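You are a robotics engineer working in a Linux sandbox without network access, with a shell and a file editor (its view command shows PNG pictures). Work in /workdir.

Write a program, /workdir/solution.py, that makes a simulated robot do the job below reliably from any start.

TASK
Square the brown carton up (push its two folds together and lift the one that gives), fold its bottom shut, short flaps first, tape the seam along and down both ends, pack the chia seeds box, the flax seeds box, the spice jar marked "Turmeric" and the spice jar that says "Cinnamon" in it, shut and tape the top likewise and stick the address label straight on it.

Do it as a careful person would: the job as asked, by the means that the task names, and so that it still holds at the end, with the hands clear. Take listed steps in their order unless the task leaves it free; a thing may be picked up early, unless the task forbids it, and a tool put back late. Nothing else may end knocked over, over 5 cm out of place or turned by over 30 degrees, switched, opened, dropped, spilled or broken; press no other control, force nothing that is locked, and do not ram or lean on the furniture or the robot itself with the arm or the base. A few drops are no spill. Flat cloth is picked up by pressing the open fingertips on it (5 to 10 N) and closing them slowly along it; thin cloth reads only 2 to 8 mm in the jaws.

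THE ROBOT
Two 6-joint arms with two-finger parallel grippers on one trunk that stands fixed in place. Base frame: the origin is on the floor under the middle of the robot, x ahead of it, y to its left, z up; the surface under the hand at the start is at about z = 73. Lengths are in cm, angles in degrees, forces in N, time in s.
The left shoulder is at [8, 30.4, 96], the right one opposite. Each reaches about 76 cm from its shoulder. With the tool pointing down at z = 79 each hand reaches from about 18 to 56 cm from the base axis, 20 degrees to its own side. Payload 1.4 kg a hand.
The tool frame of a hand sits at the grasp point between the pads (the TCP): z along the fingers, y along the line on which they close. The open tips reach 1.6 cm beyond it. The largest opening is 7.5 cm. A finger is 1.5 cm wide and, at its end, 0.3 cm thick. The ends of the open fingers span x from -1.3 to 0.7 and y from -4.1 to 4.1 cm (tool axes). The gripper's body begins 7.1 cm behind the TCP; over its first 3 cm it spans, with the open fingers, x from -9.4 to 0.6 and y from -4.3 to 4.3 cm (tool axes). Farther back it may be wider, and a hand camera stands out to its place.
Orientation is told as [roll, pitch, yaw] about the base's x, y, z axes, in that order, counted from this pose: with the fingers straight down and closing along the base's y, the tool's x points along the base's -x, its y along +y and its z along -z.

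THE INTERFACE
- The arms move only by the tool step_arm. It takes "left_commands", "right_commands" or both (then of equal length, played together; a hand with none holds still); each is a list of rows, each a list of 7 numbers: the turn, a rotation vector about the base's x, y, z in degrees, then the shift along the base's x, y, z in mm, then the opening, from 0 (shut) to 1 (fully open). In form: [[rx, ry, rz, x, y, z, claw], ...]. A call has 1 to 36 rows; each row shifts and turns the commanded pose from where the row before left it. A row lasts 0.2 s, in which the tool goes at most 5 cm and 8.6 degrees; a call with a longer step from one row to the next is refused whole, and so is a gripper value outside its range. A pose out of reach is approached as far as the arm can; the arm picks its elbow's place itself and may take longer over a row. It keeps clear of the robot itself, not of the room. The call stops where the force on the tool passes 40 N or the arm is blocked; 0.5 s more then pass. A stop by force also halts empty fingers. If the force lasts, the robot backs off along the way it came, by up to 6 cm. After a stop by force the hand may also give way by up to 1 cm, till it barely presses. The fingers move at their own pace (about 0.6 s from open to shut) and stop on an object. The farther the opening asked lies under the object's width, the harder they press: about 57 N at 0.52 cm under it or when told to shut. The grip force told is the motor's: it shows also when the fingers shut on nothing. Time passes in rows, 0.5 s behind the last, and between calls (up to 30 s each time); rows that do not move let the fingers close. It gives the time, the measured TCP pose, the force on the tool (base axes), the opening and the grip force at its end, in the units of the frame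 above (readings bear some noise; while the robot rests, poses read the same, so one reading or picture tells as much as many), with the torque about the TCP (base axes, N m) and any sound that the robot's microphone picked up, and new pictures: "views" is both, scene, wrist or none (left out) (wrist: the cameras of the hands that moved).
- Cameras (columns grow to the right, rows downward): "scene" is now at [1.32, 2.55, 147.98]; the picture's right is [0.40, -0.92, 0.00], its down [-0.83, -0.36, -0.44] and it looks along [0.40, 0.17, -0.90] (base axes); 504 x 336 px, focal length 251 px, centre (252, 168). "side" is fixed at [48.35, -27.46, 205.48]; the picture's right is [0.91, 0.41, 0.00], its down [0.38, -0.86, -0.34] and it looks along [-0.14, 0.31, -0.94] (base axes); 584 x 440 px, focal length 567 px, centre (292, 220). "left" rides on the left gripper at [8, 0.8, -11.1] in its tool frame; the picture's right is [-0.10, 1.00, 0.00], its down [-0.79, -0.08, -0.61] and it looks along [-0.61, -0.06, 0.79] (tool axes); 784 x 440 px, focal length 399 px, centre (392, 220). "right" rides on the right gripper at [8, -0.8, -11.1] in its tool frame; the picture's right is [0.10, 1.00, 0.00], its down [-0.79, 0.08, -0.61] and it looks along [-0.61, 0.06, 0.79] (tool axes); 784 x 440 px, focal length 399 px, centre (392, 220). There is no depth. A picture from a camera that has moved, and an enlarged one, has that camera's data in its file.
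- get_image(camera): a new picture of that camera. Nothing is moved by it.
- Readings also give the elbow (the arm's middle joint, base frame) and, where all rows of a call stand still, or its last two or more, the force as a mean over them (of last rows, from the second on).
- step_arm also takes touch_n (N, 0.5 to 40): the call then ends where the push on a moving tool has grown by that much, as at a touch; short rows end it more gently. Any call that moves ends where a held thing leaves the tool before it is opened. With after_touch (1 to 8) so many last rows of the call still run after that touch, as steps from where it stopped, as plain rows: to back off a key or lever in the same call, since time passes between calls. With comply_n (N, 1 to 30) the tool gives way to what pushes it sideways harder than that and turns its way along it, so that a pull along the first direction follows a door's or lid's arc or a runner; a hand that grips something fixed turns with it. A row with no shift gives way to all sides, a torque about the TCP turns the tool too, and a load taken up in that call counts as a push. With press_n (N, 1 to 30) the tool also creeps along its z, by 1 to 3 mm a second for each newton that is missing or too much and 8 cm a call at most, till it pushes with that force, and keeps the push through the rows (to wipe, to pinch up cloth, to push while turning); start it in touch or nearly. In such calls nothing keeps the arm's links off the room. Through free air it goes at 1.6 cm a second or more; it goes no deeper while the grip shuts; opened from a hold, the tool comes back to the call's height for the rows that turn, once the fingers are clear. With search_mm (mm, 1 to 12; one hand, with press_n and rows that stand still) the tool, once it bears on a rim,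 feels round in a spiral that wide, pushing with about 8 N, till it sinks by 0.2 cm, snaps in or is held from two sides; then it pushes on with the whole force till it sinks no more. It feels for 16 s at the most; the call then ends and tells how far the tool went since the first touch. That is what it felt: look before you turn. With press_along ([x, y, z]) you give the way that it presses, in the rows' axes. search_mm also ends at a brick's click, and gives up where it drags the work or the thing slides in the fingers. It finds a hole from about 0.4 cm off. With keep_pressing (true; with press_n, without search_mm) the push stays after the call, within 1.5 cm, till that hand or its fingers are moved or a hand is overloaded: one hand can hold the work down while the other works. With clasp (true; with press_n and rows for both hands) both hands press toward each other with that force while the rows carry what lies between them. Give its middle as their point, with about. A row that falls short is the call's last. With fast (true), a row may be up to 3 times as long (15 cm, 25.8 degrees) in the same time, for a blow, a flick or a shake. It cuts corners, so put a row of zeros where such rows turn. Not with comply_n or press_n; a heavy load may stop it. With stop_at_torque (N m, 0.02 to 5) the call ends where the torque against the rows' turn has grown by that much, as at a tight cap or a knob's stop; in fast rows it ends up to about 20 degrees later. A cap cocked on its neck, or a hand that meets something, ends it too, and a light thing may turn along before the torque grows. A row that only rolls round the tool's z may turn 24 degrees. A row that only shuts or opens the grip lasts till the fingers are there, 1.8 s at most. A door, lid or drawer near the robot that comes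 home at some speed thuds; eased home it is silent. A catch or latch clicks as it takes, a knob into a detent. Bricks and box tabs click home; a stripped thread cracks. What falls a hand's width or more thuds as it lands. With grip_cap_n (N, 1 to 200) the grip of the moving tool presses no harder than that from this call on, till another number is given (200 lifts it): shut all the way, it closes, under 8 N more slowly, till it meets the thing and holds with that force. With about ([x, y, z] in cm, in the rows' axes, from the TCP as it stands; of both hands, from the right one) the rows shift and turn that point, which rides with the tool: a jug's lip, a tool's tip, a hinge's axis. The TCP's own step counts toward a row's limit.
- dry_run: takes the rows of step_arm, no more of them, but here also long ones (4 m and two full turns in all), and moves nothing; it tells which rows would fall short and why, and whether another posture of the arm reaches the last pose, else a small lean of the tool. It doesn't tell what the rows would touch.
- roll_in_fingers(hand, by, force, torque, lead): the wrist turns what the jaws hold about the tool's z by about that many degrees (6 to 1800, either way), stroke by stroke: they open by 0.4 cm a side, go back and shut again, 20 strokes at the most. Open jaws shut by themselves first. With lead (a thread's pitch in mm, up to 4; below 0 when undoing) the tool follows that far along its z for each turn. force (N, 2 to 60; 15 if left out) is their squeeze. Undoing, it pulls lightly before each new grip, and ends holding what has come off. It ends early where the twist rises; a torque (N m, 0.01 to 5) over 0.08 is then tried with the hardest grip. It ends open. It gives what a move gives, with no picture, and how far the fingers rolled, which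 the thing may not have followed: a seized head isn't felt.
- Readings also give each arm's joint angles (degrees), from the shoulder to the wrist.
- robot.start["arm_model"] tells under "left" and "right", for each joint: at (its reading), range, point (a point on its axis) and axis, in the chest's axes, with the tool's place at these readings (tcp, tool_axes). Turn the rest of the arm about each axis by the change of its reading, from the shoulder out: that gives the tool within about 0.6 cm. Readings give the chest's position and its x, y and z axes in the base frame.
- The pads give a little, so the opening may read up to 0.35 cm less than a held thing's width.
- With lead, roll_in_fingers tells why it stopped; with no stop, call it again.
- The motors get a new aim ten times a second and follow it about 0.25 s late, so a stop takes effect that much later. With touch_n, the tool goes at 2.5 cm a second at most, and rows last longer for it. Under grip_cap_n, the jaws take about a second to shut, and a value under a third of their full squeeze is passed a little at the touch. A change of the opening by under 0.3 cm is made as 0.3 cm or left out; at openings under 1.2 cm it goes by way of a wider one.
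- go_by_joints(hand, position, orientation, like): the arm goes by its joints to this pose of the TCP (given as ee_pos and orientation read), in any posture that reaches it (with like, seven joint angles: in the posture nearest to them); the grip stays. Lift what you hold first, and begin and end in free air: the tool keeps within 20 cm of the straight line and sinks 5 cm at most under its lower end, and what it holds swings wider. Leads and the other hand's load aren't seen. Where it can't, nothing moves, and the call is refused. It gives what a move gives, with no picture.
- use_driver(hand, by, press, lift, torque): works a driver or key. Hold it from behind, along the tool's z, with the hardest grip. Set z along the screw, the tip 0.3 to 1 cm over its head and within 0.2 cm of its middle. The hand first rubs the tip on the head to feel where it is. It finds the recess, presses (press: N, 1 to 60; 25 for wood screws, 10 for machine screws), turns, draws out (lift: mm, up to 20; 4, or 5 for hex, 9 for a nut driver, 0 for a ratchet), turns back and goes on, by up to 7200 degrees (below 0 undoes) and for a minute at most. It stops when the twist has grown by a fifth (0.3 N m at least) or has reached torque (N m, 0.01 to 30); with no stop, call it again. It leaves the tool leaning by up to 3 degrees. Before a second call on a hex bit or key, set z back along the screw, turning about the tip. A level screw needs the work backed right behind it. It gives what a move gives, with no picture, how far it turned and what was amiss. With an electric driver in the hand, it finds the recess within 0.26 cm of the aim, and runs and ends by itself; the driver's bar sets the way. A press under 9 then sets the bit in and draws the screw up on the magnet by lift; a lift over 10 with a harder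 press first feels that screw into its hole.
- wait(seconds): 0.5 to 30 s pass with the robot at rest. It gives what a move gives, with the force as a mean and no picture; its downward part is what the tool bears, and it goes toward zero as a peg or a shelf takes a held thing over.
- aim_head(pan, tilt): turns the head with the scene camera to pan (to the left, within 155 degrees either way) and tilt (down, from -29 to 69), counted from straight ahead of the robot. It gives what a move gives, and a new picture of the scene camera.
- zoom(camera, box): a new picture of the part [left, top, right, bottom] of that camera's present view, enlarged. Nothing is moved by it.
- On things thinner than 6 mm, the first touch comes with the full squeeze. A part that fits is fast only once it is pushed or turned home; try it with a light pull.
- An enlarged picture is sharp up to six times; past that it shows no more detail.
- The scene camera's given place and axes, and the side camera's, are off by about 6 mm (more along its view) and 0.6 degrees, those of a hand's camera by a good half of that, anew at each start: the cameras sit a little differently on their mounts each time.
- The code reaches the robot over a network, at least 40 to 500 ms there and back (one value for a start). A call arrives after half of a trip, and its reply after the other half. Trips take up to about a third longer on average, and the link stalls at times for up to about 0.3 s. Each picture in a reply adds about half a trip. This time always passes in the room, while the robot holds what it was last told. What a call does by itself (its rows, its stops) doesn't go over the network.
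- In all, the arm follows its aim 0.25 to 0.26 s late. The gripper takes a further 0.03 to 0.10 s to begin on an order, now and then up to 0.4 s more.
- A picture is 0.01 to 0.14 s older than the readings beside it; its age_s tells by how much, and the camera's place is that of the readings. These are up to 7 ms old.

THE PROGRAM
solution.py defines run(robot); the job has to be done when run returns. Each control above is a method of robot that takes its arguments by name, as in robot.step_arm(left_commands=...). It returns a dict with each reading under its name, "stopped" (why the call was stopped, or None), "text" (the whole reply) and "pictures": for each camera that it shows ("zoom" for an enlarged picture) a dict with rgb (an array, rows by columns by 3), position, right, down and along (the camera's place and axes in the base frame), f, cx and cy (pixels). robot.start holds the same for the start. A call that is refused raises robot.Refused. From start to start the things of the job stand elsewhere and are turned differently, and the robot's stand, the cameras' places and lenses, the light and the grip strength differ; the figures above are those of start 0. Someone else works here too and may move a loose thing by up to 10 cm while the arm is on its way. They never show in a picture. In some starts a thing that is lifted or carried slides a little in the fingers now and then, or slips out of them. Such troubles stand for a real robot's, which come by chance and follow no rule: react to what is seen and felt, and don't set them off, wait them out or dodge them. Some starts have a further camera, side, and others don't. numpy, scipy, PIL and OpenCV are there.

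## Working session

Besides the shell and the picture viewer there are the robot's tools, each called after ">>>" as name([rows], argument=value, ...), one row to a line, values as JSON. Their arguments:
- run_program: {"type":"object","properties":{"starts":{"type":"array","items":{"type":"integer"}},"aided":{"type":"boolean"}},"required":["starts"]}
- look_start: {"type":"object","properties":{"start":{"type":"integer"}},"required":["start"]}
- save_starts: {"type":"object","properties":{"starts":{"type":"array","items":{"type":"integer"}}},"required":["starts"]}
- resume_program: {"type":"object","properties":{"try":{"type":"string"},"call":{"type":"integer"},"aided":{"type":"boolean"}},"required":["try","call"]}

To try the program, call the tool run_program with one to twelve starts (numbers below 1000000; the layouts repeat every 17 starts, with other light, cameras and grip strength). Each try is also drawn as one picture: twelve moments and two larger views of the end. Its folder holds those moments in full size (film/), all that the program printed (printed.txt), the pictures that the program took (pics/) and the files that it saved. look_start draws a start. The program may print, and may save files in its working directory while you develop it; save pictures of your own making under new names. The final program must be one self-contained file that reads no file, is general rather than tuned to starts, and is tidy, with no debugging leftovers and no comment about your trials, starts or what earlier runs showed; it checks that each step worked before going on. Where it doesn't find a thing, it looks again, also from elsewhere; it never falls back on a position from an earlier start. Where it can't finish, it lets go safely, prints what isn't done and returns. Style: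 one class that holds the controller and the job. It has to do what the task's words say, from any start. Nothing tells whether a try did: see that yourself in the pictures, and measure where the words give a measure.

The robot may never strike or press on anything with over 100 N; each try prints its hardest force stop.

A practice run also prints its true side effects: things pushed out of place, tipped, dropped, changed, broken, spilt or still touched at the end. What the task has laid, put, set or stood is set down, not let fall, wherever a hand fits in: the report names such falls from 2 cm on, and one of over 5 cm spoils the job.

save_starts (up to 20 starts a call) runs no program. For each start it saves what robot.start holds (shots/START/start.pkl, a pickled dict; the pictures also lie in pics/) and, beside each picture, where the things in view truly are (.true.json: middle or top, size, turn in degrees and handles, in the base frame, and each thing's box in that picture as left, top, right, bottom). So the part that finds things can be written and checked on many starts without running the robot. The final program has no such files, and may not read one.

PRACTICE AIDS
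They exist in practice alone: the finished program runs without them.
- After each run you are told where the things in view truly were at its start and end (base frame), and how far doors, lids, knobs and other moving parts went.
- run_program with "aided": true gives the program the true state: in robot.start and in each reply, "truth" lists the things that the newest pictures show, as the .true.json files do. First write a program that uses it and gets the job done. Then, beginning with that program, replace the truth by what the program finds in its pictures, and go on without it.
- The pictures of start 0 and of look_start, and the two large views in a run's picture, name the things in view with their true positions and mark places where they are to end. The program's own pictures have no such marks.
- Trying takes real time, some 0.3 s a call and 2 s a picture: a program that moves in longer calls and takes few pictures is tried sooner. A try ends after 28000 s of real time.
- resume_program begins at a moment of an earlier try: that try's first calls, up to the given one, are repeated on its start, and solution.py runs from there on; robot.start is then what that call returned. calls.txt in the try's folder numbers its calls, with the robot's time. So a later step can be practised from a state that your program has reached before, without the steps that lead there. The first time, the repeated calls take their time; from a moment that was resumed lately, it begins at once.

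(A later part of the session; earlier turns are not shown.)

```bash
cd /workdir && cat > dev/su_t.py <<'EOF'
class T(Dev):
    def rep(s, tag):
        s.call('get_image', camera='scene')
        c = s.true('brown carton')[0]; w = (s.true('brown carton right wall') or [{'now': -1}])[0]
        print(tag, c['centre'], c['yaw'], c['tilt'], 'skew', w['now'], 'L', s.fingertip('left').round(1), 'F', s.reading['left_contact_force'], 'R', s.fingertip('right').round(1))
    def move(s, hand, *way, **o):
        if hand == 'left' and len(way) > 7 and o.get('hold') == 2:
            s.rep('held')
            for k in range(0, len(way), 2):
                r = super().move(hand, *way[k:k+2], step=1.5, hold=0); s.rep(k + 1); print('     want', (way[k+1][:3,3] + 0*TIP * way[k+1][:3,2]).round(1))
            return r
        return super().move(hand, *way, **o)
def run(robot):
    b = T(robot); b.reading = robot.start
    b.rep('start')
    b.stand_up(*b.free_place(*FOLDING_PLACE))
    b.rep('end'); print(b.free_place(*FOLDING_PLACE))
EOF
./build dev/su_t.py runs/128_start198/st_0122*; cat src/c_control.py
```

```text
class CartonPacker:
    """Controls the two arms and does the job."""

    def __init__(self, robot):
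        self.robot = robot
        self.reading = robot.start
        self.random = np.random.default_rng(0)
        self.heard = ''
        self.whim = 0  # how far choices may stray from the best, so that a second try differs from the first
        # What the calibration finds: the joints' offsets and give under load, and how bases and cameras sit.
        self.errors = {hand: np.zeros(10) for hand in SIDE}
        self.base_error = {hand: np.eye(4) for hand in SIDE}
        self.mount_error = {hand: np.eye(4) for hand in SIDE}
        self.head_error = np.eye(4)
        self.head = None
        # What each arm was last told: as the controller knows it, and as pose and wrench in the room.
        self.told = {hand: self.read_pose(hand) for hand in SIDE}
        self.aim = {hand: (self.hand_pose(hand), np.zeros(6)) for hand in SIDE}
        self.opening = {hand: self.reading[hand + '_gripper_width'] for hand in SIDE}
        self.load = {hand: None for hand in SIDE}
        # Obstacles by name, each a list of boxes.
        self.solids = {
            'table': [box(np.eye(4), (10, -120, 50), (150, 120, TABLE))],
            'robot': [box(np.eye(4), (-30, -43, 80), (17.3, 43, 89.5)), box(np.eye(4), (-14, -5, 88), (0, 5, 145)),
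                      box(np.eye(4), (-14, -11, 139), (7, 11, 160))],
            'room': [box(np.eye(4), (-30, 68, 50), (150, 120, 200)), box(np.eye(4), (80, -120, 50), (150, 120, 200))],
            'unknown': [box(np.eye(4), (10, -120, 50), (150, 120, 83)), box(np.eye(4), (62, -12, 50), (99, 60, 105))]}
        self.carton = None
        self.things = {}
        self.sizes = {name: sizes[0] for name, (_, _, sizes) in THINGS.items()}
        self.dropped = {}  # for goods that have slipped from a hand, the sizes in which they may now be seen
        self.wood = None
        self.table_edge = None
        self.gun_home = self.gun_rest = None
        self.label_plan = None
        self.packed = {}

    # ------------------------------------------------------------ readings and kinematics

    def call(self, name, **arguments):
        reply = getattr(self.robot, name)(**arguments)
        if 'left_ee_pos' in reply:
            self.reading = reply
        self.heard += ''.join(line for line in reply['text'].splitlines() if line.startswith('heard'))
        return reply

    def read_pose(self, hand):
        rotation = Rotation.from_euler('xyz', self.reading[hand + '_orientation'], degrees=True).as_matrix()
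        return pose(rotation @ DOWN, self.reading[hand + '_ee_pos'])

    @staticmethod
    def joint_error(hand, angles, errors):
        return errors[:6] + np.r_[0, errors[6:10], 0] * own_weight(hand, angles)

    def hand_angles(self, hand):
        angles = inverse(hand, self.read_pose(hand))[0]
        return angles + self.joint_error(hand, angles, self.errors[hand])

    def pose_at(self, hand, angles):
        return self.base_error[hand] @ forward(hand, angles)[0]

    def hand_pose(self, hand):
        """Where the hand truly is."""
        return self.pose_at(hand, self.hand_angles(hand))

    def fingertip(self, hand):
        return apply(self.hand_pose(hand), TIP * Z)

    def width(self, hand):
        return self.reading[hand + '_gripper_width']

    def solve(self, hand, frames):
        """True joint angles for poses, and their margin to the limits and to full stretch in degrees."""
        angles, slack = inverse(hand, np.linalg.inv(self.base_error[hand]) @ frames)
        read = angles - self.errors[hand][:6]
        margin = np.minimum(read - LOWER - (0, 0, 0, 0, 6, 0), UPPER - (0, 0, 0, 0, 6, 0) - read).min(-1)
        return angles, np.minimum(margin, 8 * slack)

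    def aimed_angles(self, hand):
        return self.solve(hand, self.aim[hand][0])[0]

    # ------------------------------------------------------------ keeping clear

    def balls(self, hand, angles=None, opening=None):
        angles = self.aimed_angles(hand) if angles is None else angles
        opening = self.opening[hand] if opening is None else opening
        load = self.load[hand]['balls'] if self.load[hand] else np.zeros((0, 4))
        centres, radii = arm_balls(hand, angles, opening, load)
        return apply(self.base_error[hand], centres), radii

    def obstacles(self, without=()):
        solids = dict(self.solids)
        if self.carton and 'carton' not in without:
            solids.update({name: [panel] for name, panel in carton_panels(self.carton).items()})
            solids['packed'] = [slab(self.carton['frame'] @ place, self.sizes[name]) for name, place in self.packed.items()]
        return [solid for name, group in solids.items() if name not in without for solid in group]

    def clearance(self, hand, angles, obstacles, opening=None, tips=0, other=None):
        """The room around an arm in each posture; so many balls from each fingertip up do not count.

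        other holds the other arm's balls, as it stands if left out; () leaves that arm out.
        """
        centres, radii = self.balls(hand, angles, opening)
        centres, radii = centres[..., 2 * tips:, :], radii[2 * tips:]
        room = np.full(centres.shape[:-2], 9.)
        flat = centres.reshape(-1, 3)
        low, high = flat.min(0) - 9, flat.max(0) + 9
        for solid in obstacles:
            extent = corners(solid).reshape(-1, 3)
            if (extent.max(0) > low).all() and (extent.min(0) < high).all():
                room = np.minimum(room, (box_distance(centres[..., :-2, :], solid) - radii[:-2]).min(-1))
        other = self.along(OTHER[hand], self.aim[OTHER[hand]][0]) if other is None else other
        own = (centres[..., -4:, :], radii[-4:] - .5)
        pairs = [(centres[..., :-13, :], radii[:-13], *own)] + ([(centres, widened(radii), *other)] if other else [])
        for mine, my_radii, theirs, their_radii in pairs:
            square = ((mine**2).sum(-1)[..., :, None] + (theirs**2).sum(-1)[..., None, :]
                      - 2 * mine @ np.swapaxes(theirs, -1, -2))
            gaps = np.sqrt(np.maximum(square, 0)) - my_radii[:, None] - their_radii
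            room = np.minimum(room, gaps.min((-1, -2)) - .5)
        return room

    def rate(self, hand, candidates, obstacles, **options):
        """How comfortably the arm passes each row of poses: below 0 it cannot, 1 is ample."""
        angles, margin = self.solve(hand, candidates)
        jump = abs(np.diff(angles, axis=1)).max((1, 2), initial=0)
        rating = np.minimum(np.minimum((margin.min(1) - 1) / 8, (100 - jump) / 20), 1.)
        hopeful = np.flatnonzero(rating > -.5)
        for part in np.array_split(hopeful, len(hopeful) * candidates.shape[1] // 1500 + 1):
            if len(part):
                room = self.clearance(hand, angles[part], obstacles, **options).min(1)
                rating[part] = np.minimum(rating[part], room / 1.2)
        return rating

    def permitted(self, ways):
        """Whether the controller, which has its own measure of the robot's bulk, would let hands follow ways."""
        rows, lead_in, length = {}, 8, max(map(len, ways.values()))
        for hand, way in ways.items():
            frames = self.commands(hand, [with_wrench(waypoint) for waypoint in (*way, *[way[-1]] * (length - len(way)))])
            approach = forward(hand, np.linspace(*inverse(hand, np.array([self.told[hand], frames[0]]))[0], lead_in))[0]
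            rows[hand + '_commands'] = [[*row, .5] for row in steps_between(np.concatenate([approach, frames])).tolist()]
        short = re.findall(r'fall short: row ([\d, ]+)', self.call('dry_run', **rows)['text'])
        return all(int(numbers.split()[-1]) < lead_in for numbers in short)

    def best(self, what, rating, cost=0, ways_of=None):
        """The index of the best of the rated ways to do something; ways_of gives the hands' ways for a dry run."""
        merit, rating = rating - cost + self.whim * self.random.uniform(size=len(rating)), rating.copy()
        for _ in range(40):
            if rating.max() <= -.15:
                break
            index = int(np.argmax(np.where(rating > min(.2, rating.max() - .05), merit, -np.inf)))
            if ways_of is None or self.permitted(ways_of(index)):
                return index
            rating[index] = -1
        raise Trouble('found no way to ' + what)

    def best_plan(self, what, plans):
        return plans[self.best(what, *np.array([(plan['rating'], plan['cost']) for plan in plans]).T)]

    def choose(self, what, hand, candidates, obstacles, cost=0, ways_of=None, **options):
        return candidates[self.best(what, self.rate(hand, candidates, obstacles, **options), cost, ways_of)]

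    def along(self, hand, frames, opening=None):
        """An arm's balls at each of some poses."""
        centres, radii = self.balls(hand, self.solve(hand, frames)[0], opening)
        return centres, widened(radii)

    def plan(self, hand, start, goal, obstacles):
        """Joint angles at the corners of a free way (two trees of postures grown towards each other)."""
        weights = np.array([.7, .7, .6, .4, .35, .25])
        ends = np.array([start, goal])
        end_room = self.clearance(hand, ends, obstacles) - .25

        def free(a, b):
            steps = int(np.linalg.norm((b - a) * weights) / 1.2) + 2
            way = a + (b - a) * np.linspace(0, 1, steps)[:, None]
            from_ends = np.linalg.norm((way[:, None] - ends) * weights, axis=-1)
            needed = np.minimum((end_room + .12 * np.maximum(from_ends - 2, 0)).min(1), 2.5)
            same_posture = abs(self.solve(hand, self.pose_at(hand, way))[0] - way).max() < 2
            return same_posture and (self.clearance(hand, way, obstacles) >= needed).all()

        way = [start, goal] if free(start, goal) else None
        trees = [[[start]], [[goal]]]
        low, high = LOWER + self.errors[hand][:6] + 8, UPPER + self.errors[hand][:6] - 8
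        for attempt in range(1500):
            if way:
                break
            grown, met = trees[attempt % 2], trees[1 - attempt % 2]
            spread = self.random.uniform(8, 50)
            wish = start + (goal - start) * self.random.uniform() + self.random.normal(0, spread, 6) + (0, -10, 0, 0, 0, 0)
            wish = np.clip(wish, low + (0, 0, 15, 0, 8, 0), high - (0, 0, 0, 0, 8, 0))
            branch = min(grown, key=lambda b: np.linalg.norm((b[-1] - wish) * weights))
            wish = branch[-1] + (wish - branch[-1]) * min(1, 35 / np.linalg.norm((wish - branch[-1]) * weights))
            if free(branch[-1], wish):
                grown.append(branch + [wish])
                for twig in sorted(met, key=lambda b: np.linalg.norm((b[-1] - wish) * weights))[:2]:
                    if free(wish, twig[-1]):
                        way = (grown[-1] + twig[::-1])[::-1 if attempt % 2 else 1]
                        break
        if not way:
            raise Trouble(f'found no free way for the {hand} arm')
        for _ in range(12 if len(way) > 2 else 0):
            a, b = np.sort(self.random.uniform(-.5, len(way) - .5, 2)).clip(0, len(way) - 1)
            first, last = (way[int(t)] + (way[math.ceil(t)] - way[int(t)]) * (t % 1) for t in (a, b))
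            if math.ceil(b) - int(a) > 1 and free(first, last):
                way = way[:math.ceil(a)] + [first, last] + way[int(b) + 1:]
        return way

    # ------------------------------------------------------------ moving

    def follow(self, ways, step=2., hold=1, openings=None, **options):
        """Leads hands through waypoints, each a pose or (pose, wrench that the hand exerts about its TCP).

        The joints are soft, so a wrench is made by aiming each joint as far beyond its place as it will give.
        """
        traces = {hand: [self.aim[hand]] for hand in ways}
        for waypoints in zip(*ways.values()):
            legs, count = {}, 1
            for hand, waypoint in zip(ways, waypoints):
                first, pushed = traces[hand][-1]
                last, push = with_wrench(waypoint)
                turned, moved = between(first, last), last[:3, 3] - first[:3, 3]
                legs[hand] = first, pushed, turned, moved, push - pushed
                effort = np.linalg.norm((push - pushed) * (1, 1, 1, .05, .05, .05))
                count = max(count, math.ceil(np.linalg.norm(moved) / step + effort / 2.5 - 1e-6),
                            math.ceil(np.linalg.norm(turned) / min(7, 3 + 2 * step) + effort / 5 - 1e-6))
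            for hand, (first, pushed, turned, moved, more) in legs.items():
                traces[hand] += [(pose(spin(turned * t) @ first[:3, :3], first[:3, 3] + moved * t), pushed + more * t)
                                 for t in np.arange(1, count + 1) / count]
        self.opening.update(openings or {})
        targets = {hand: self.commands(hand, trace[1:] + trace[-1:] * hold) for hand, trace in traces.items()}
        reply = self.send(targets, options)
        self.aim.update({hand: trace[-1] for hand, trace in traces.items()})
        return reply

    def commands(self, hand, trace):
        """The poses to tell the controller so that the hand takes the poses and exerts the wrenches."""
        frames, wrenches = np.array([t[0] for t in trace]), np.array([t[1] for t in trace])
        angles, margin = self.solve(hand, frames)
        if margin.min() < -10:
            raise Trouble(f'the {hand} arm cannot reach that far')
        if self.load[hand]:
            lift = self.load[hand]['weight'] * Z
            wrenches[:, :3] += lift
            wrenches[:, 3:] += np.cross(frames[:, :3, :3] @ self.load[hand]['centre'], lift)
        angles = angles + joint_torques(hand, angles, wrenches) / STIFFNESS \
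            - self.joint_error(hand, angles, self.errors[hand])
        return forward(hand, np.clip(angles, LOWER + (.5, .5, 16, .5, 2, .5), UPPER - (.5, .5, .5, .5, 2, .5)))[0]

    def send(self, targets, options):
        """Turns the poses into rows and plays them."""
        moves = {hand: steps_between(np.array([self.told[hand], *frames])) for hand, frames in targets.items()}
        splits = np.max([np.maximum(np.linalg.norm(move[:, :3], axis=1) / 8.4, np.linalg.norm(move[:, 3:], axis=1) / 49)
                         for move in moves.values()], 0).astype(int) + 1
        rows = {hand: [[*row, min(1., self.opening[hand] / FULL_OPENING)]
                       for row in np.repeat(move / splits[:, None], splits, 0).round(5).tolist()]
                for hand, move in moves.items()}
        total = int(splits.sum())
        for part in np.array_split(np.arange(total), math.ceil(total / 36)):
            reply = self.call('step_arm', **{hand + '_commands': rows[hand][part[0]:part[-1] + 1] for hand in rows},
                              **options)
            if reply['stopped'] or 'out of reach' in reply['text']:
                for hand in rows:
                    self.stay(hand)
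                raise Trouble('an arm was stopped: ' + str(reply['stopped'] or 'out of reach'))
        self.told.update({hand: frames[-1] for hand, frames in targets.items()})
        return reply

    def stay(self, hand):
        """Tells a stopped arm to stay where it is, so that its aim is known again."""
        self.told[hand], self.aim[hand] = self.read_pose(hand), (self.hand_pose(hand), np.zeros(6))
        with contextlib.suppress(self.robot.Refused):
            self.call('go_by_joints', hand=hand, position=self.reading[hand + '_ee_pos'],
                      orientation=self.reading[hand + '_orientation'], like=self.reading[hand + '_joint angles'])

    def move(self, hand, *waypoints, opening=None, **options):
        return self.follow({hand: waypoints}, openings=None if opening is None else {hand: opening}, **options)

    def grip(self, hand, opening, hold=3, **options):
        return self.move(hand, self.aim[hand], opening=opening, hold=hold, **options)

    def steer(self, hand, frames, step=1.):
        """Leads a hand through poses, the first in free air, and makes up at each for its lag. Returns that correction."""
        correction = np.eye(4)
        for frame, limit in zip(frames, itertools.chain([3], itertools.repeat(1.4))):
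            self.move(hand, frame @ correction, step=step, hold=2)
            lag = np.linalg.inv(self.hand_pose(hand)) @ frame
            self.note('steer', frame[:3, :3] @ lag[:3, 3], between(self.hand_pose(hand), frame))
            if np.linalg.norm(apply(lag, TIP * Z) - TIP * Z) > limit:
                raise Trouble(f'something is in the way of the {hand} hand')
            correction = correction @ lag
        return correction

    def travel(self, hand, goal, opening=None, without=(), **options):
        """Takes a hand to a pose round all that is in its way."""
        if opening is not None and abs(opening - self.opening[hand]) > .05:
            self.grip(hand, opening, hold=1)
        angles = self.solve(hand, goal)[0]
        way = self.plan(hand, self.aimed_angles(hand), angles, self.obstacles(without))
        frames = []
        for a, b in zip(way, way[1:]):
            fine = self.pose_at(hand, a + (b - a) * np.linspace(0, 1, 12)[:, None])
            count = max(np.linalg.norm(np.diff(fine[:, :3, 3], axis=0), axis=1).sum() / 3.4,
                        np.linalg.norm(between(fine[:-1], fine[1:]), axis=1).sum() / 6, abs(b - a).max() / 7)
            if count > .01:
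                speeds = np.r_[.5, np.ones(math.ceil(count) - 1), .5]
                frames += list(self.pose_at(hand, a + (b - a) * (np.cumsum(speeds) / speeds.sum())[:, None]))
        return self.move(hand, *frames, goal, step=4.5, **options)

    def park(self, *hands):
        for hand in hands or SIDE:
            goal = standing(20, 55 * SIDE[hand], 60 * SIDE[hand], 100) @ pose(DOWN)
            if not np.allclose(goal, self.aim[hand][0], atol=.01):
                self.travel(hand, goal, hold=0)
```

>>> resume_program(try="128_start198", call=122, aided=true)

```text
start 198: the program ran to its end; ended at 358 s after 23 calls; force stops 0; side effects: none; picture: runs/129_start198/film.png
truly, at the start (base frame, cm): brown carton middle [41.4, -8.6, 73.2], turned -72.0 degrees; chia seeds box middle [46.1, 31.5, 77.2], turned -137.0 degrees; brown carton inside top [37.4, -9.9, 79.8], turned -72.0 degrees; flax seeds box middle [37.8, 24.7, 77.2], turned -146.0 degrees; spice jar middle [40.5, 37.9, 77.0], turned -131.0 degrees; spice jar middle [32.4, 31.3, 77.0], turned -149.0 degrees; address label middle [48.4, 20.4, 81.0], turned -141.0 degrees; brown carton left bottom flap middle [33.2, -8.5, 73.8], turned to 0.0 degrees (shut 90.0, open 0.0); brown carton front bottom flap middle [33.6, -11.0, 73.2], turned to 0.0 degrees (shut 90.0, open 0.0); brown carton left wall middle [40.6, -6.2, 73.8], turned to 2.0 degrees (shut 90.0, open 0.0); lid middle [32.4, 31.3, 79.9], turned -149.0 degrees; lid middle [40.5, 37.9, 79.9], turned -131.0 degrees; brown carton left top flap middle [48.0, -3.8, 73.8], turned to 0.0 degrees (shut 90.0, open 0.0); brown carton back bottom flap middle [37.5, -23.4, 74.0], turned to 0.0 degrees (shut 90.0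, open 0.0); brown carton front top flap middle [49.1, -6.1, 73.2], turned to 0.0 degrees (shut 90.0, open 0.0); brown carton back wall middle [45.3, -21.0, 74.0], turned to 178.0 degrees (shut 90.0, open 0.0)
truly, at the end (base frame, cm): brown carton middle [34.2, -13.1, 84.4], turned -84.0 degrees; chia seeds box middle [46.1, 31.5, 77.2], turned -137.0 degrees; brown carton inside top [40.9, -12.4, 88.6], turned -84.0 degrees; flax seeds box middle [37.8, 24.7, 77.2], turned -146.0 degrees; spice jar middle [40.5, 37.9, 77.0], turned -131.0 degrees; spice jar middle [32.4, 31.3, 77.0], turned -149.0 degrees; address label middle [48.4, 20.4, 81.0], turned -141.0 degrees; brown carton right wall middle [41.7, -23.5, 84.4], turned to 73.3 degrees (shut 90.0, open 0.0); brown carton right bottom flap middle [41.7, -23.4, 92.1], turned to -0.0 degrees (shut 90.0, open 0.0); brown carton left bottom flap middle [40.0, -5.2, 92.1], turned to 0.5 degrees (shut 90.0, open 0.0); brown carton back wall middle [47.4, -15.5, 84.4], turned to 106.7 degrees (shut 90.0, open 0.0); brown carton back bottom flap middle [47.3, -15.5, 92.5], turned to 1.5 degrees (shut 90.0, open 0.0); brown carton right top flap middle [41.7, -23.4, 76.7], turned to -0.0 degrees (shut 90.0, open 0.0); brown carton back top flap middle [47.4, -15.5, 76.3], turned to 0.0 degrees (shut 90.0, open 0.0); brown carton front bottom flap middle [34.2, -13.1, 92.5], turned to -0.0 degrees (shut 90.0, open 0.0); brown carton left wall middle [40.0, -5.2, 84.4], turned to 73.3 degrees (shut 90.0, open 0.0)
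truly, parts that move: brown carton left bottom flap turns from 90 (shut) to 0 (open) degrees: 0 at the start, 0 to 0.5 on the way, 0.5 at the end; brown carton front bottom flap turns from 90 (shut) to 0 (open) degrees: 0 at the start, -0.1 to 0.1 on the way, -0 at the end; brown carton left wall turns from 90 (shut) to 0 (open) degrees: 2 at the start, 2 to 135 on the way, 73.3 at the end; brown carton left top flap turns from 90 (shut) to 0 (open) degrees: 0 at the start, 0 to 0 on the way, 0 at the end; brown carton back bottom flap turns from 90 (shut) to 0 (open) degrees: 0 at the start, -12.9 to 1.6 on the way, 1.5 at the end; brown carton front top flap turns from 90 (shut) to 0 (open) degrees: 0 at the start, 0 to 0 on the way, 0 at the end; brown carton back wall turns from 90 (shut) to 0 (open) degrees: 178 at the start, 45 to 178 on the way, 106.7 at the end; brown carton back top flap turns from 90 (shut) to 0 (open) degrees: 0 at the start, 0 to 0 on the way, 0 at the end
start [47.0, -8.2, 73.2] -89.0 0 skew -1 L [20.  55.1 98.4] F [-0.1, 0.3, 1.0] R [ 46.6 -24.3  85.4]
   confirm carton 0.38 825
   overlap 0.97115123
held [46.7, -8.2, 73.7] -88.0 5 skew 91.1 L [39.8 -3.4 88.4] F [0.4, 0.2, 0.6] R [ 46.6 -24.3  85.4]
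1 [44.4, -8.0, 77.2] -88.0 20 skew 90.7 L [41.4 -3.5 92.7] F [0.7, -2.3, -4.1] R [ 46.6 -24.3  85.4]
     want [40.5 -2.8 94. ]
3 [41.3, -9.0, 80.6] -88.0 40 skew 89.8 L [43.6 -4.7 96.1] F [-1.7, 2.4, -2.0] R [ 46.6 -24.3  85.4]
     want [43.  -4.  97.6]
5 [38.2, -11.4, 83.1] -87.0 59 skew 89.6 L [45.3 -6.7 96.9] F [-2.8, 2.2, -1.3] R [ 46.6 -24.3  85.4]
     want [45.  -6.1 98.4]
7 [35.1, -14.1, 84.3] -86.0 77 skew 86.5 L [46.3 -9.6 95.1] F [3.4, -3.2, 0.8] R [ 46.7 -24.3  85.5]
     want [46.1 -8.9 96.3]
9 [34.4, -13.1, 84.4] -85.0 90 skew 73.2 L [ 46.8 -11.2  92.4] F [3.9, -2.4, 4.1] R [ 46.7 -24.5  85.4]
     want [ 46.2 -10.5  92.6]
end [34.2, -13.1, 84.4] -84.0 90 skew 73.3 L [45.9 -6.6 97.4] F [1.1, -0.8, 0.5] R [ 46.7 -24.5  85.4]
[ 40. -16. -85.]
```

```bash
cd /workdir && cat src/d_capture.py; grep -n "def check_carton" -A75 src/f_survey.py
```

```text
    def photo(self, points, scale=3):
        """An enlarged picture of the head camera that shows the points, put together from tiles of equal exposure."""
        size = np.array(self.head['rgb'].shape[1::-1])
        tile, overlap = size // scale, 3
        pixels = project(self.head, points)
        low, high = np.clip(pixels.min(0), 0, size), np.clip(pixels.max(0), 0, size)
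        counts = np.maximum(np.ceil((high - low - overlap) / (tile - overlap)), 1).astype(int)
        extent = np.minimum(counts * (tile - overlap) + overlap, size)
        origin = np.clip((low + high - extent) / 2, 0, size - extent).astype(int)
        image = np.full((*(extent[::-1] * scale), 3), np.nan, np.float32)
        for index in itertools.product(*map(range, counts)):
            corner = np.minimum(index * (tile - overlap), extent - tile)
            part = self.call('zoom', camera='scene', box=np.r_[origin + corner, origin + corner + tile].tolist())
            part = cv2.resize(part['pictures']['zoom']['rgb'], tuple(tile * scale)).astype(np.float32)
            (left, top), (right, bottom) = corner * scale, (corner + tile) * scale
            window = image[top:bottom, left:right]
            shared = (window.max(-1) < 245) & (part.max(-1) < 245)
            window[:] = part * window[shared].sum(0) / part[shared].sum(0) if shared.sum() > 50 else part
        image *= min(1.6, 235 / np.percentile(image, 99.5))
        picture = dict(self.head, rgb=image.clip(0, 255).astype(np.uint8), f=self.head['f'] * scale,
                       cx=(self.head['cx'] - origin[0]) * scale, cy=(self.head['cy'] - origin[1]) * scale)
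        return seen_from(picture, camera_pose(picture) @ self.head_error)

    def overview(self):
        return self.photo(corners(box(np.eye(4), (17, -78, TABLE), (72, 58, TABLE + 4))))

    def hand_picture(self, hand):
        """A picture from a hand's camera that knows where it was truly taken and what hides things in it."""
        picture = self.call('get_image', camera=hand)['pictures'][hand]
        frame = self.hand_pose(hand)
        centres, radii = hand_balls(self.width(hand))
        eye = frame @ self.mount_error[hand] @ np.linalg.inv(self.read_pose(hand)) @ camera_pose(picture)
        return dict(seen_from(picture, eye), balls=(apply(frame, centres[:30]), radii[:30] + .25))

    def tour(self, hand, target, count):
        """Takes a hand through many different postures in which its camera sees the table around a point, pausing in each."""
        n = 6000
        along = unit(self.random.uniform((-.1, -1.2, -1), (1.3, 1.2, -1), (n, 3)))
        tips = target + self.random.uniform((-20, -16, 14), (8, 16, 27), (n, 3))
        frames = tool(along, self.random.normal(size=(n, 3)) * (1, 1, 0), tips)
        eye, gaze = apply(frames, (8, 0, -11)), frames[:, :3, :3] @ unit((-.45, 0, .9))
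        spot = eye + gaze * ((TABLE - eye[:, 2]) / np.minimum(gaze[:, 2], -.1))[:, None]
        frames = frames[(gaze[:, 2] < -.68) & (np.linalg.norm(spot - target, axis=1) < 10) & (eye[:, 2] > 94)]
        angles, margin = self.solve(hand, frames)
        angles = angles[(margin > 8) & (angles[:, 1] > -35) & (angles[:, 2] < 145)]
        angles = angles[self.clearance(hand, angles, self.obstacles()) > 3.5]
        if not len(angles):
            raise Trouble(f'found no place from which the {hand} hand can look')
        chosen = [0]
        while len(chosen) < count:
            apart = np.linalg.norm((angles[:, None] - angles[chosen]) * (1, 1, 1, 1, 1, .5), axis=-1)
            chosen.append(int(apart.min(1).argmax()))
        while chosen:
            nearest = min(chosen, key=lambda k: abs(angles[k] - self.aimed_angles(hand)).max())
            chosen.remove(nearest)
            self.travel(hand, self.pose_at(hand, angles[nearest]), FULL_OPENING, hold=2)
            yield
        self.park(hand)

    def hand_views(self, hand, target):
        return [dict(self.call('get_image', camera=hand)['pictures'][hand], hand=hand, read=self.read_pose(hand))
                for _ in self.tour(hand, target, 8)]

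    def search(self, find, picture, target):
        """Finds a thing in the head's picture or, failing that, in pictures that a hand takes around a point."""
        try:
            return find(picture)
        except Trouble as error:
            trouble, wood = error, self.wood
        hand = 'left' if target[1] > -18 else 'right'
        for _ in () if self.load[hand] else self.tour(hand, target, 6):
            with contextlib.suppress(Trouble):
                picture = self.hand_picture(hand)
                self.take_tone_of_wood(picture)
                find(picture)
                trouble = None
                break
        self.wood = wood
        self.park(hand)
        if trouble:
            raise trouble

228:    def check_carton(self, *others, **spreads):
229-        """Measures the carton. If it is not as expected it is searched for, also in other states."""
230-        points = np.concatenate([corners(solid) for solid in carton_solids(self.carton)])
231-        self.clear_view(points)
232-        picture = self.for_carton(self.look(points + (points - points.mean(0)) * .25))
233-        quality, carton = self.fit_carton(picture, self.carton, **spreads)
234-        self.note('m', quality, carton)
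235-        if quality > (1.25 if lying(carton) else 1.04):
236-            self.carton = carton
237-        else:
238-            self.find_carton(self.carton, *others)
239-
240-    def confirm(self, name, solids, model):
241-        """Makes sure, with the hands already near, that a thing has not been moved. Returns the picture and the fit."""
242-        picture = self.look(np.concatenate([corners(solid) for solid in solids]))
243-        picture['balls'] = picture['balls'][0], picture['balls'][1] + .3
244-        picture['solids'] = [solid for other in (*THINGS, 'tape gun') if other != name for solid in self.solids[other]]
245-        _, quality = fit_model([picture], lambda v: model(shift((*v, 0))), (0, 0), (.3, .3), (.18, .08))
246-        seen = edge_points(picture, model, np.eye(4), .08)[2]
247-        self.note('confirm', name, quality * (seen + 10) / (seen + 1e-9), int(seen))
248-        if seen > 60 and quality < .12 * seen / (seen + 10):
249-            raise Trouble(f'the {name} is no longer where it was')
250-        return picture, quality
251-
252-    def confirm_carton(self):
253-        def model(change):
254-            return outline(carton_solids(dict(self.carton, frame=change @ self.carton['frame'])))
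255-
256-        solids = carton_solids(self.carton)
257-        picture, quality = self.confirm('carton', solids, model)
258-        share = overlap(self.for_carton(picture), solids)
259-        self.note('overlap', share)
260-        if max(share, quality) < .35 - self.whim / 2:
261-            raise Trouble('the carton is no longer where it was')
```

```bash
cd /workdir && cut -c1-200 runs/128_start209/log.txt | grep -v -e found -e "  cal" -e overlap | tail -70
```

```text
[68] 00looktablover t=154 real=139 cpu=27
   confirm carton 0.44 435
   confirm carton 0.42 303
   stepped off left [1.08 1.07 1.1  1.08 1.08 1.08 1.03 1.03 0.5 ]
   stepped off right [1.19 0.16]
  m q=1.32 at [ 47.8 -12.3  79.8] yaw -94.2 skew 20 up [-0.  0. -0.  0.] [114]  C=[48.0, -12.3, 73.2] yaw -94.0 tilt 0
   bend to 113
   confirm carton 0.31 675
  m q=1.30 at [ 47.9 -12.3  79.8] yaw -93.8 skew 55 up [-0. -0.  0. -0.] [128]  C=[48.0, -12.3, 73.2] yaw -94.0 tilt 0
   confirm carton 0.35 807
[137] in ['square_up', 'align_carton', 'lead_carton', 'take_flap']
   TROUBLE did not get hold of the flap
  SEARCH q=1.31 at [ 48.3 -11.6  79.8] yaw -95.7 skew 65 up [-0. -0.  0. -0.] [152]  C=[48.3, -11.9, 73.2] yaw -96.0 tilt 0
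   confirm carton 0.33 453
  m q=1.31 at [ 49.4 -18.8  79.8] yaw -70.7 skew 64 up [-0. -0.  0. -0.] [165]  C=[49.6, -18.8, 73.2] yaw -71.0 tilt 0
   confirm carton 0.37 776
  m q=1.30 at [ 44.2 -23.3  79.8] yaw -74.5 skew 62 up [-0. -0.  0. -0.] [178]  C=[44.4, -23.1, 73.2] yaw -74.0 tilt 0 rightW=63
   confirm carton 0.35 790
  m q=1.29 at [ 45.1 -21.3  79.8] yaw -79.3 skew 59 up [-0. -0.  0. -0.] [191]  C=[45.2, -21.2, 73.2] yaw -79.0 tilt 0 rightW=59
   confirm carton 0.33 787
  m q=1.31 at [ 47.3 -18.6  79.8] yaw -83.5 skew 60 up [-0. -0.  0. -0.] [204]  C=[47.4, -18.6, 73.2] yaw -83.0 tilt 0 rightW=61
   bend to 134
   confirm carton 0.35 760
  m q=1.31 at [ 47.2 -18.5  79.8] yaw -82.9 skew 91 up [-0. -0.  0. -0.] [219]  C=[47.4, -18.5, 73.2] yaw -83.0 tilt 0 rightW=92
[219] 01squaup t=538 real=432 cpu=62
   confirm carton 0.36 726
  m q=-0.53 at [ 44.8 -21.9  79.8] yaw -90.6 skew 91 up [-0. -0.  0. -0.] [234]  C=[51.4, -9.0, 77.2] yaw -131.0 tilt 22
  SEARCH q=1.04 at [56.2 -7.3 79.8] yaw -43.7 skew 14 up [-0. -0.  0. -0.] [239]  C=[51.4, -9.0, 77.2] yaw -131.0 tilt 22
   confirm carton 0.14 790
[248] in ['set_upright', 'align_carton', 'lead_carton', 'take_flap']
   TROUBLE did not get hold of the flap
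  SEARCH q=1.03 at [55.9 -7.1 79.8] yaw -41.6 skew 16 up [-0. -0.  0. -0.] [262]  C=[51.3, -9.0, 77.2] yaw -131.0 tilt 22
   confirm carton 0.01 526
[268] in ['set_upright', 'square_up', 'align_carton', 'drag_carton', 'slide_carton', 'confirm_carton', 'confirm']
   TROUBLE the carton is no longer where it was
  SEARCH q=1.31 at [ 54.5 -10.   79.8] yaw -133.6 skew 63 up [-0. -0.  0. -0.] [282]  
   confirm carton 0.34 721
  m q=1.29 at [ 51.5 -20.   79.8] yaw -94.2 skew 68 up [-0. -0.  0. -0.] [296]  C=[51.5, -19.9, 73.2] yaw -95.0 tilt 0 backB=-2 rightW=69
   bend to 134
   confirm carton 0.31 750
  m q=1.31 at [ 51.6 -19.8  79.8] yaw -94.2 skew 91 up [-0. -0.  0. -0.] [311]  C=[51.5, -19.9, 73.2] yaw -95.0 tilt 0 backB=-2 rightW=92
   confirm carton 0.35 770
  m q=1.25 at [ 40.8 -16.4  84.3] yaw -86.6 skew 91 up [-0. -2.  0.  0.] [325]  C=[34.0, -16.6, 84.4] yaw -86.0 tilt 90 rightW=89
[325] 02stanbottup t=805 real=652 cpu=113
   confirm carton 0.31 917
  m q=1.23 at [ 40.7 -15.9  84.3] yaw -84.5 skew 90 up [ 0. 25.  0. -1.] [340]  C=[34.0, -16.2, 84.4] yaw -85.0 tilt 90 rightB=28 rightW=88
   confirm carton 0.29 746
  m q=1.20 at [ 41.4 -15.9  84.3] yaw -81.7 skew 89 up [-1. 26. -2. 25.] [355]  C=[34.6, -16.6, 84.4] yaw -82.0 tilt 90 rightB=28 rightW=87
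   confirm carton 0.28 857
  m q=1.27 at [ 41.1 -15.6  84.3] yaw -82.3 skew 88 up [ 1. 63. -4. 65.] [368]  C=[34.5, -16.4, 84.4] yaw -82.0 tilt 90 rightB=64 rightW=87
[368] 03foldshorbottflap t=919 real=731 cpu=119
The carton is packed, taped and labelled.
```

```bash
cd /workdir && cut -c1-170 runs/127_start206/log.txt | grep -v -e found -e "  cal" -e overlap -e confirm | head -32; grep -h "bend to" runs/128_start*/log.txt | tr -d '\n'; echo; for d in runs/1{00,08,19,27}_start*; do s=${d##*start}; echo -n "$((s%17)):$(grep -h '  slide' $d/log.txt | awk '{printf "%s/%s ", $2, $3}') | "; done | tr '|' '\n' | sed 's/^ //' | sort -n | tr '\n' ' '
```

```text
[66] 00looktablover t=157 real=182 cpu=28
   stepped off left [1.15 1.13 1.11 1.11 1.07 0.53]
   stepped off right [1.27 1.28 0.22]
  m q=1.33 at [47.4 -9.  79.8] yaw -93.1 skew 19 up [-0. -0.  0. -0.] [117]  
   slide 3.50 5.00
  m q=1.32 at [47.3 -8.5 79.8] yaw -91.9 skew 84 up [-0. -0.  0.  0.] [130]  
   slide 4.00 5.00
  m q=1.17 at [49.4 -8.4 79.8] yaw -85.5 skew 104 up [-0. -0.  0.  0.] [143]  
  SEARCH q=1.34 at [48.9 -3.8 79.8] yaw -85.0 skew 83 up [-0.  0. -0.  0.] [147]  
   slide 7.00 7.00
  m q=1.12 at [51.5 -5.8 79.8] yaw -76.2 skew 102 up [-0.  0. -0.  0.] [160]  
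  SEARCH q=1.33 at [50.5 -1.8 79.8] yaw -76.0 skew 83 up [-0.  0.  0.  0.] [164]  
  m q=1.33 at [49.7 -2.1 79.8] yaw -75.3 skew 82 up [-0.  0. -0.  0.] [172]  
  m q=1.33 at [49.8 -2.1 79.8] yaw -75.1 skew 82 up [-0.  0. -0.  0.] [180]  
  m q=1.33 at [49.8 -2.2 79.8] yaw -74.9 skew 82 up [-0.  0. -0.  0.] [188]  
   slide 6.50 6.50
  m q=1.14 at [51.1 -4.6 79.8] yaw -72.7 skew 97 up [-0.  0. -0.  0.] [202]  
  SEARCH q=1.31 at [50.1 -1.5 79.8] yaw -72.8 skew 83 up [-0.  0. -0. -0.] [206]  
  m q=1.26 at [49.8 -1.5 79.8] yaw -72.2 skew 81 up [-0.  0. -0. -0.] [214]  
  m q=1.25 at [49.7 -1.6 79.8] yaw -71.7 skew 80 up [-0.  0. -0.  0.] [223]  
  SEARCH q=1.29 at [50.  -2.1 79.8] yaw -71.6 skew 82 up [-0.  0. -0.  0.] [227]  
  m q=1.30 at [49.9 -2.2 79.8] yaw -71.2 skew 82 up [-0.  0. -0. -0.] [235]  
   slide 5.50 5.50
  why right #2 -1.29: margin -9@0 q=[13. 70. 14. 97. 93. 84.] jump 23 room 2.6@13 (solid 6.7 ball 51/63 at [ 58. -10.  99.] box [75. 25. 88.] [12.8 25.5 15. ]) z=[ 0.02 -
  why right #3 -1.31: margin -9@0 q=[ 16.  70.  14.  97. 101.  87.] jump 25 room 1.2@13 (solid 5.4 ball 51/63 at [57. -7. 99.] box [75. 25. 88.] [12.8 25.5 15. ]) z=[ 0.0
[235] in ['square_up', 'overbend', 'choose', 'best', 'best']
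  SEARCH q=1.30 at [49.8 -2.2 79.8] yaw -71.1 skew 82 up [-0.  0. -0.  0.] [248]  
  m q=1.30 at [49.8 -2.2 79.8] yaw -70.8 skew 82 up [-0.  0. -0.  0.] [256]  
  m q=1.31 at [49.8 -2.2 79.8] yaw -70.8 skew 82 up [-0.  0. -0.  0.] [264]  
  m q=1.31 at [49.8 -2.3 79.8] yaw -70.6 skew 82 up [-0.  0. -0.  0.] [272]  
   slide 5.00 5.00
  why right #2 -1.28: margin -9@0 q=[13. 70. 14. 97. 93. 83.] jump 22 room 2.5@13 (solid 6.5 ball 51/63 at [58. -9. 99.] box [75. 25. 88.] [12.8 25.5 15. ]) z=[ 0.02 -0.0
   bend to 131   bend to 134   bend to 134   bend to 125   bend to 125   bend to 113   bend to 134   bend to 134
0:0.00/5.00   0:0.00/5.00   0:0.00/5.00 0.00/5.00   1:0.00/5.00   1:0.00/5.00 0.00/5.00   1:0.00/5.00 0.00/5.00 0.00/3.74   2:0.50/5.00   2:3.50/5.00 4.00/5.00 7.00/7.00 6.50/6.50 5.50/5.50 5.00/5.00 4.50/5.00 4.50/5.00 4.50/5.00   2:4.00/5.00   3:3.50/3.50   3:4.00/4.00   3:4.00/4.00   4:0.00/5.00   4:0.00/5.00   4:0.00/5.00   5:5.00/5.00 5.50/5.50   5:5.50/5.50 4.00/4.00   5:5.50/5.50 5.00/5.00   6:0.00/0.28   6:0.00/0.46   6:0.50/0.87   7:0.00/3.06   7:0.00/3.20   7:0.00/3.52   8:0.00/0.00   8:0.00/0.00   8:1.00/1.00   9:1.00/1.00   9:1.50/1.50   10:0.00/0.00   10:0.00/0.00   11:0.50/5.00   11:1.00/5.00 0.50/5.00   12:  12:0.00/5.00   12:0.00/5.00 0.00/5.00   13:0.00/5.00   13:0.00/5.00   13:0.00/5.00   14:0.00/0.00   14:0.00/0.00 0.00/0.00   14:0.00/0.00 0.00/0.00   15:0.50/0.50   15:0.50/0.50 0.50/0.50   15:1.00/1.00 0.00/0.00   16:0.00/5.00   16:0.00/5.00 0.00/4.73 0.00/0.00   16:0.00/5.00 0.00/5.00   
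```

```bash
cd /workdir && ls runs/128_start209/pics | grep png | awk -F_ '$1>100 && $1<245' | tr '\n' ' '; cat S.py | head -60
```

```text
101_zoom.png 102_zoom.png 103_zoom.png 104_zoom.png 105_zoom.png 110_zoom.png 141_zoom.png 142_scene.png 146_zoom.png 158_zoom.png 159_scene.png 163_zoom.png 174_zoom.png 175_zoom.png 176_zoom.png 177_zoom.png 178_zoom.png 179_zoom.png 180_zoom.png 181_zoom.png 182_zoom.png 183_zoom.png 184_scene.png 188_zoom.png 197_zoom.png 198_scene.png 202_zoom.png 211_zoom.png 212_scene.png 216_zoom.png 224_zoom.png 225_scene.png 229_zoom.png 237_zoom.png 238_scene.png 243_zoom.png """from S import * : the program's code for offline work"""
import glob as _g, sys as _s
_src=''.join(open(f).read() for f in sorted(_g.glob('/workdir/src/[a-y]_*.py')))+'\n\nSTATE=None\n'+open('/workdir/dev/wrap.py').read()
open('/tmp/S_src.py','w').write(_src)
exec(compile(_src,'/tmp/S_src.py','exec'))
import glob, json, os, sys
from PIL import Image
def loadpic(f):
    d=json.load(open(f.replace('.png','.json')))
    d={k:(np.array(v) if isinstance(v,list) else v) for k,v in d.items()}
    d['rgb']=np.array(Image.open(f).convert('RGB')); return d
def sheet(ims,cols,scale=1,out='/workdir/view/a.png'):
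    ims=[cv2.resize(i,None,fx=scale,fy=scale,interpolation=cv2.INTER_AREA if scale<1 else cv2.INTER_CUBIC) for i in ims]
    ims=[i if i.ndim==3 else np.dstack([i]*3) for i in ims]
    h=max(i.shape[0] for i in ims); w=max(i.shape[1] for i in ims); rows=-(-len(ims)//cols)
    M=np.zeros((h*rows,w*cols,3),np.uint8)
    for k,i in enumerate(ims): M[k//cols*h:k//cols*h+i.shape[0],k%cols*w:k%cols*w+i.shape[1]]=i
    Image.fromarray(M).save(out)
def label(im,t): 
    im=np.ascontiguousarray(im); cv2.putText(im,str(t),(3,22),0,.8,(0,0,0),4); cv2.putText(im,str(t),(3,22),0,.8,(255,255,0),2); return im
if os.path.exists('/workdir/view/a.png'): os.remove('/workdir/view/a.png')
def truth(s):
    T={}
    for f in glob.glob(f'/workdir/shots/{s%17}/pics/*.true.json'):
        for t in json.load(open(f))['things']:
            if t not in T.setdefault(t['name'],[]) and all(t.get('centre')!=u.get('centre') for u in T[t['name']]): T[t['name']].append(t)
    return T
def latest(s,name): return fetch(sorted(glob.glob(f'/workdir/runs/*_start{s}/{name}.pkl'))[-1])
def draw(pic,model,values,im=None,col=(0,255,255),crop=3):
    im=pic['rgb'].copy() if im is None else im; edges,solids=model(np.array(values,float))
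    P=np.concatenate([np.linspace(a,b,max(2,int(np.linalg.norm(b-a)/.45))) for a,b in edges])
    P=P[~hidden(pic['position'],P,solids+pic.get('solids',[]),pic.get('balls'))]; uv=project(pic,P)
    for u,v in uv:
        if 0<=u<im.shape[1]-1 and 0<=v<im.shape[0]-1: im[int(round(v)),int(round(u))]=col; 
    if crop is None: return im
    m=crop*pic['f']/80; lo=np.maximum(uv.min(0)-m,0).astype(int); hi=(uv.max(0)+m).astype(int)
    return im[lo[1]:hi[1],lo[0]:hi[0]]
class Still:
    def __init__(s,start): s.start=pickle.load(open(f'/workdir/shots/{start%17}/start.pkl','rb'))
def mosaic(run, numbers, b=None):
    """stitches stored zoom tiles (picture numbers) as photo() does"""
    T=[loadpic(f'/workdir/runs/{run}/pics/{n:03d}_zoom.png') for n in numbers]
    cx=max(t['cx'] for t in T); cy=max(t['cy'] for t in T); h,w=T[0]['rgb'].shape[:2]
    O=[(int(round(cx-t['cx'])),int(round(cy-t['cy']))) for t in T]
    im=np.full((max(o[1] for o in O)+h,max(o[0] for o in O)+w,3),np.nan,np.float32)
    for t,(l,u) in zip(T,O):
        part=t['rgb'].astype(np.float32); win=im[u:u+h,l:l+w]; sh=(win.max(-1)<245)&(part.max(-1)<245)
        win[:]=part*win[sh].sum(0)/part[sh].sum(0) if sh.sum()>50 else part
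    im*=min(1.6,235/np.percentile(im,99.5)); p=dict(T[0],rgb=im.clip(0,255).astype(np.uint8),cx=cx,cy=cy)
    return seen_from(p,camera_pose(p)@b.head_error) if b else p
def bot(run, call):
    b=Dev(Still(0)); d=fetch(glob.glob(f'/workdir/runs/{run}/st_{call:04d}*')[0]); b.__dict__.update(d); return b
```

```bash
cd /workdir && cat > /tmp/a.py <<'EOF'
from S import *
ims=[label(loadpic(f'runs/128_start209/pics/{n}_zoom.png')['rgb'],n) for n in (163,188,202,229,243)]
import glob
for f in sorted(glob.glob('runs/128_start209/pics/2[5-9]*_zoom.png'))[:4]: ims.append(label(loadpic(f)['rgb'],f[-12:-9]))
sheet(ims,3,.9)
b=bot('128_start209',68)
for n in THINGS: print(n,b.things[n].round(1))
for s in b.solids['trays']+b.solids['card']: print(s[0][:3,3].round(1), yaw_of(s[0]).round(), s[1].round(1))
EOF
./py /tmp/a.py
```

```text
label [ 46.8  10.4 179.2]
chia seeds box [36.7 15.8 94. ]
flax seeds box [36.6  5.  83.1]
turmeric jar [27.8 15.5  0. ]
cinnamon jar [27.6  5.  -0.1]
[40.7 10.4 73.4] 89.0 [12.  17.5  0.4]
[ 39.3 -48.8  73.4] 87.0 [12.  17.5  0.4]
[75.3 23.8 88. ] 6.0 [12.8 27.2 15. ]
```

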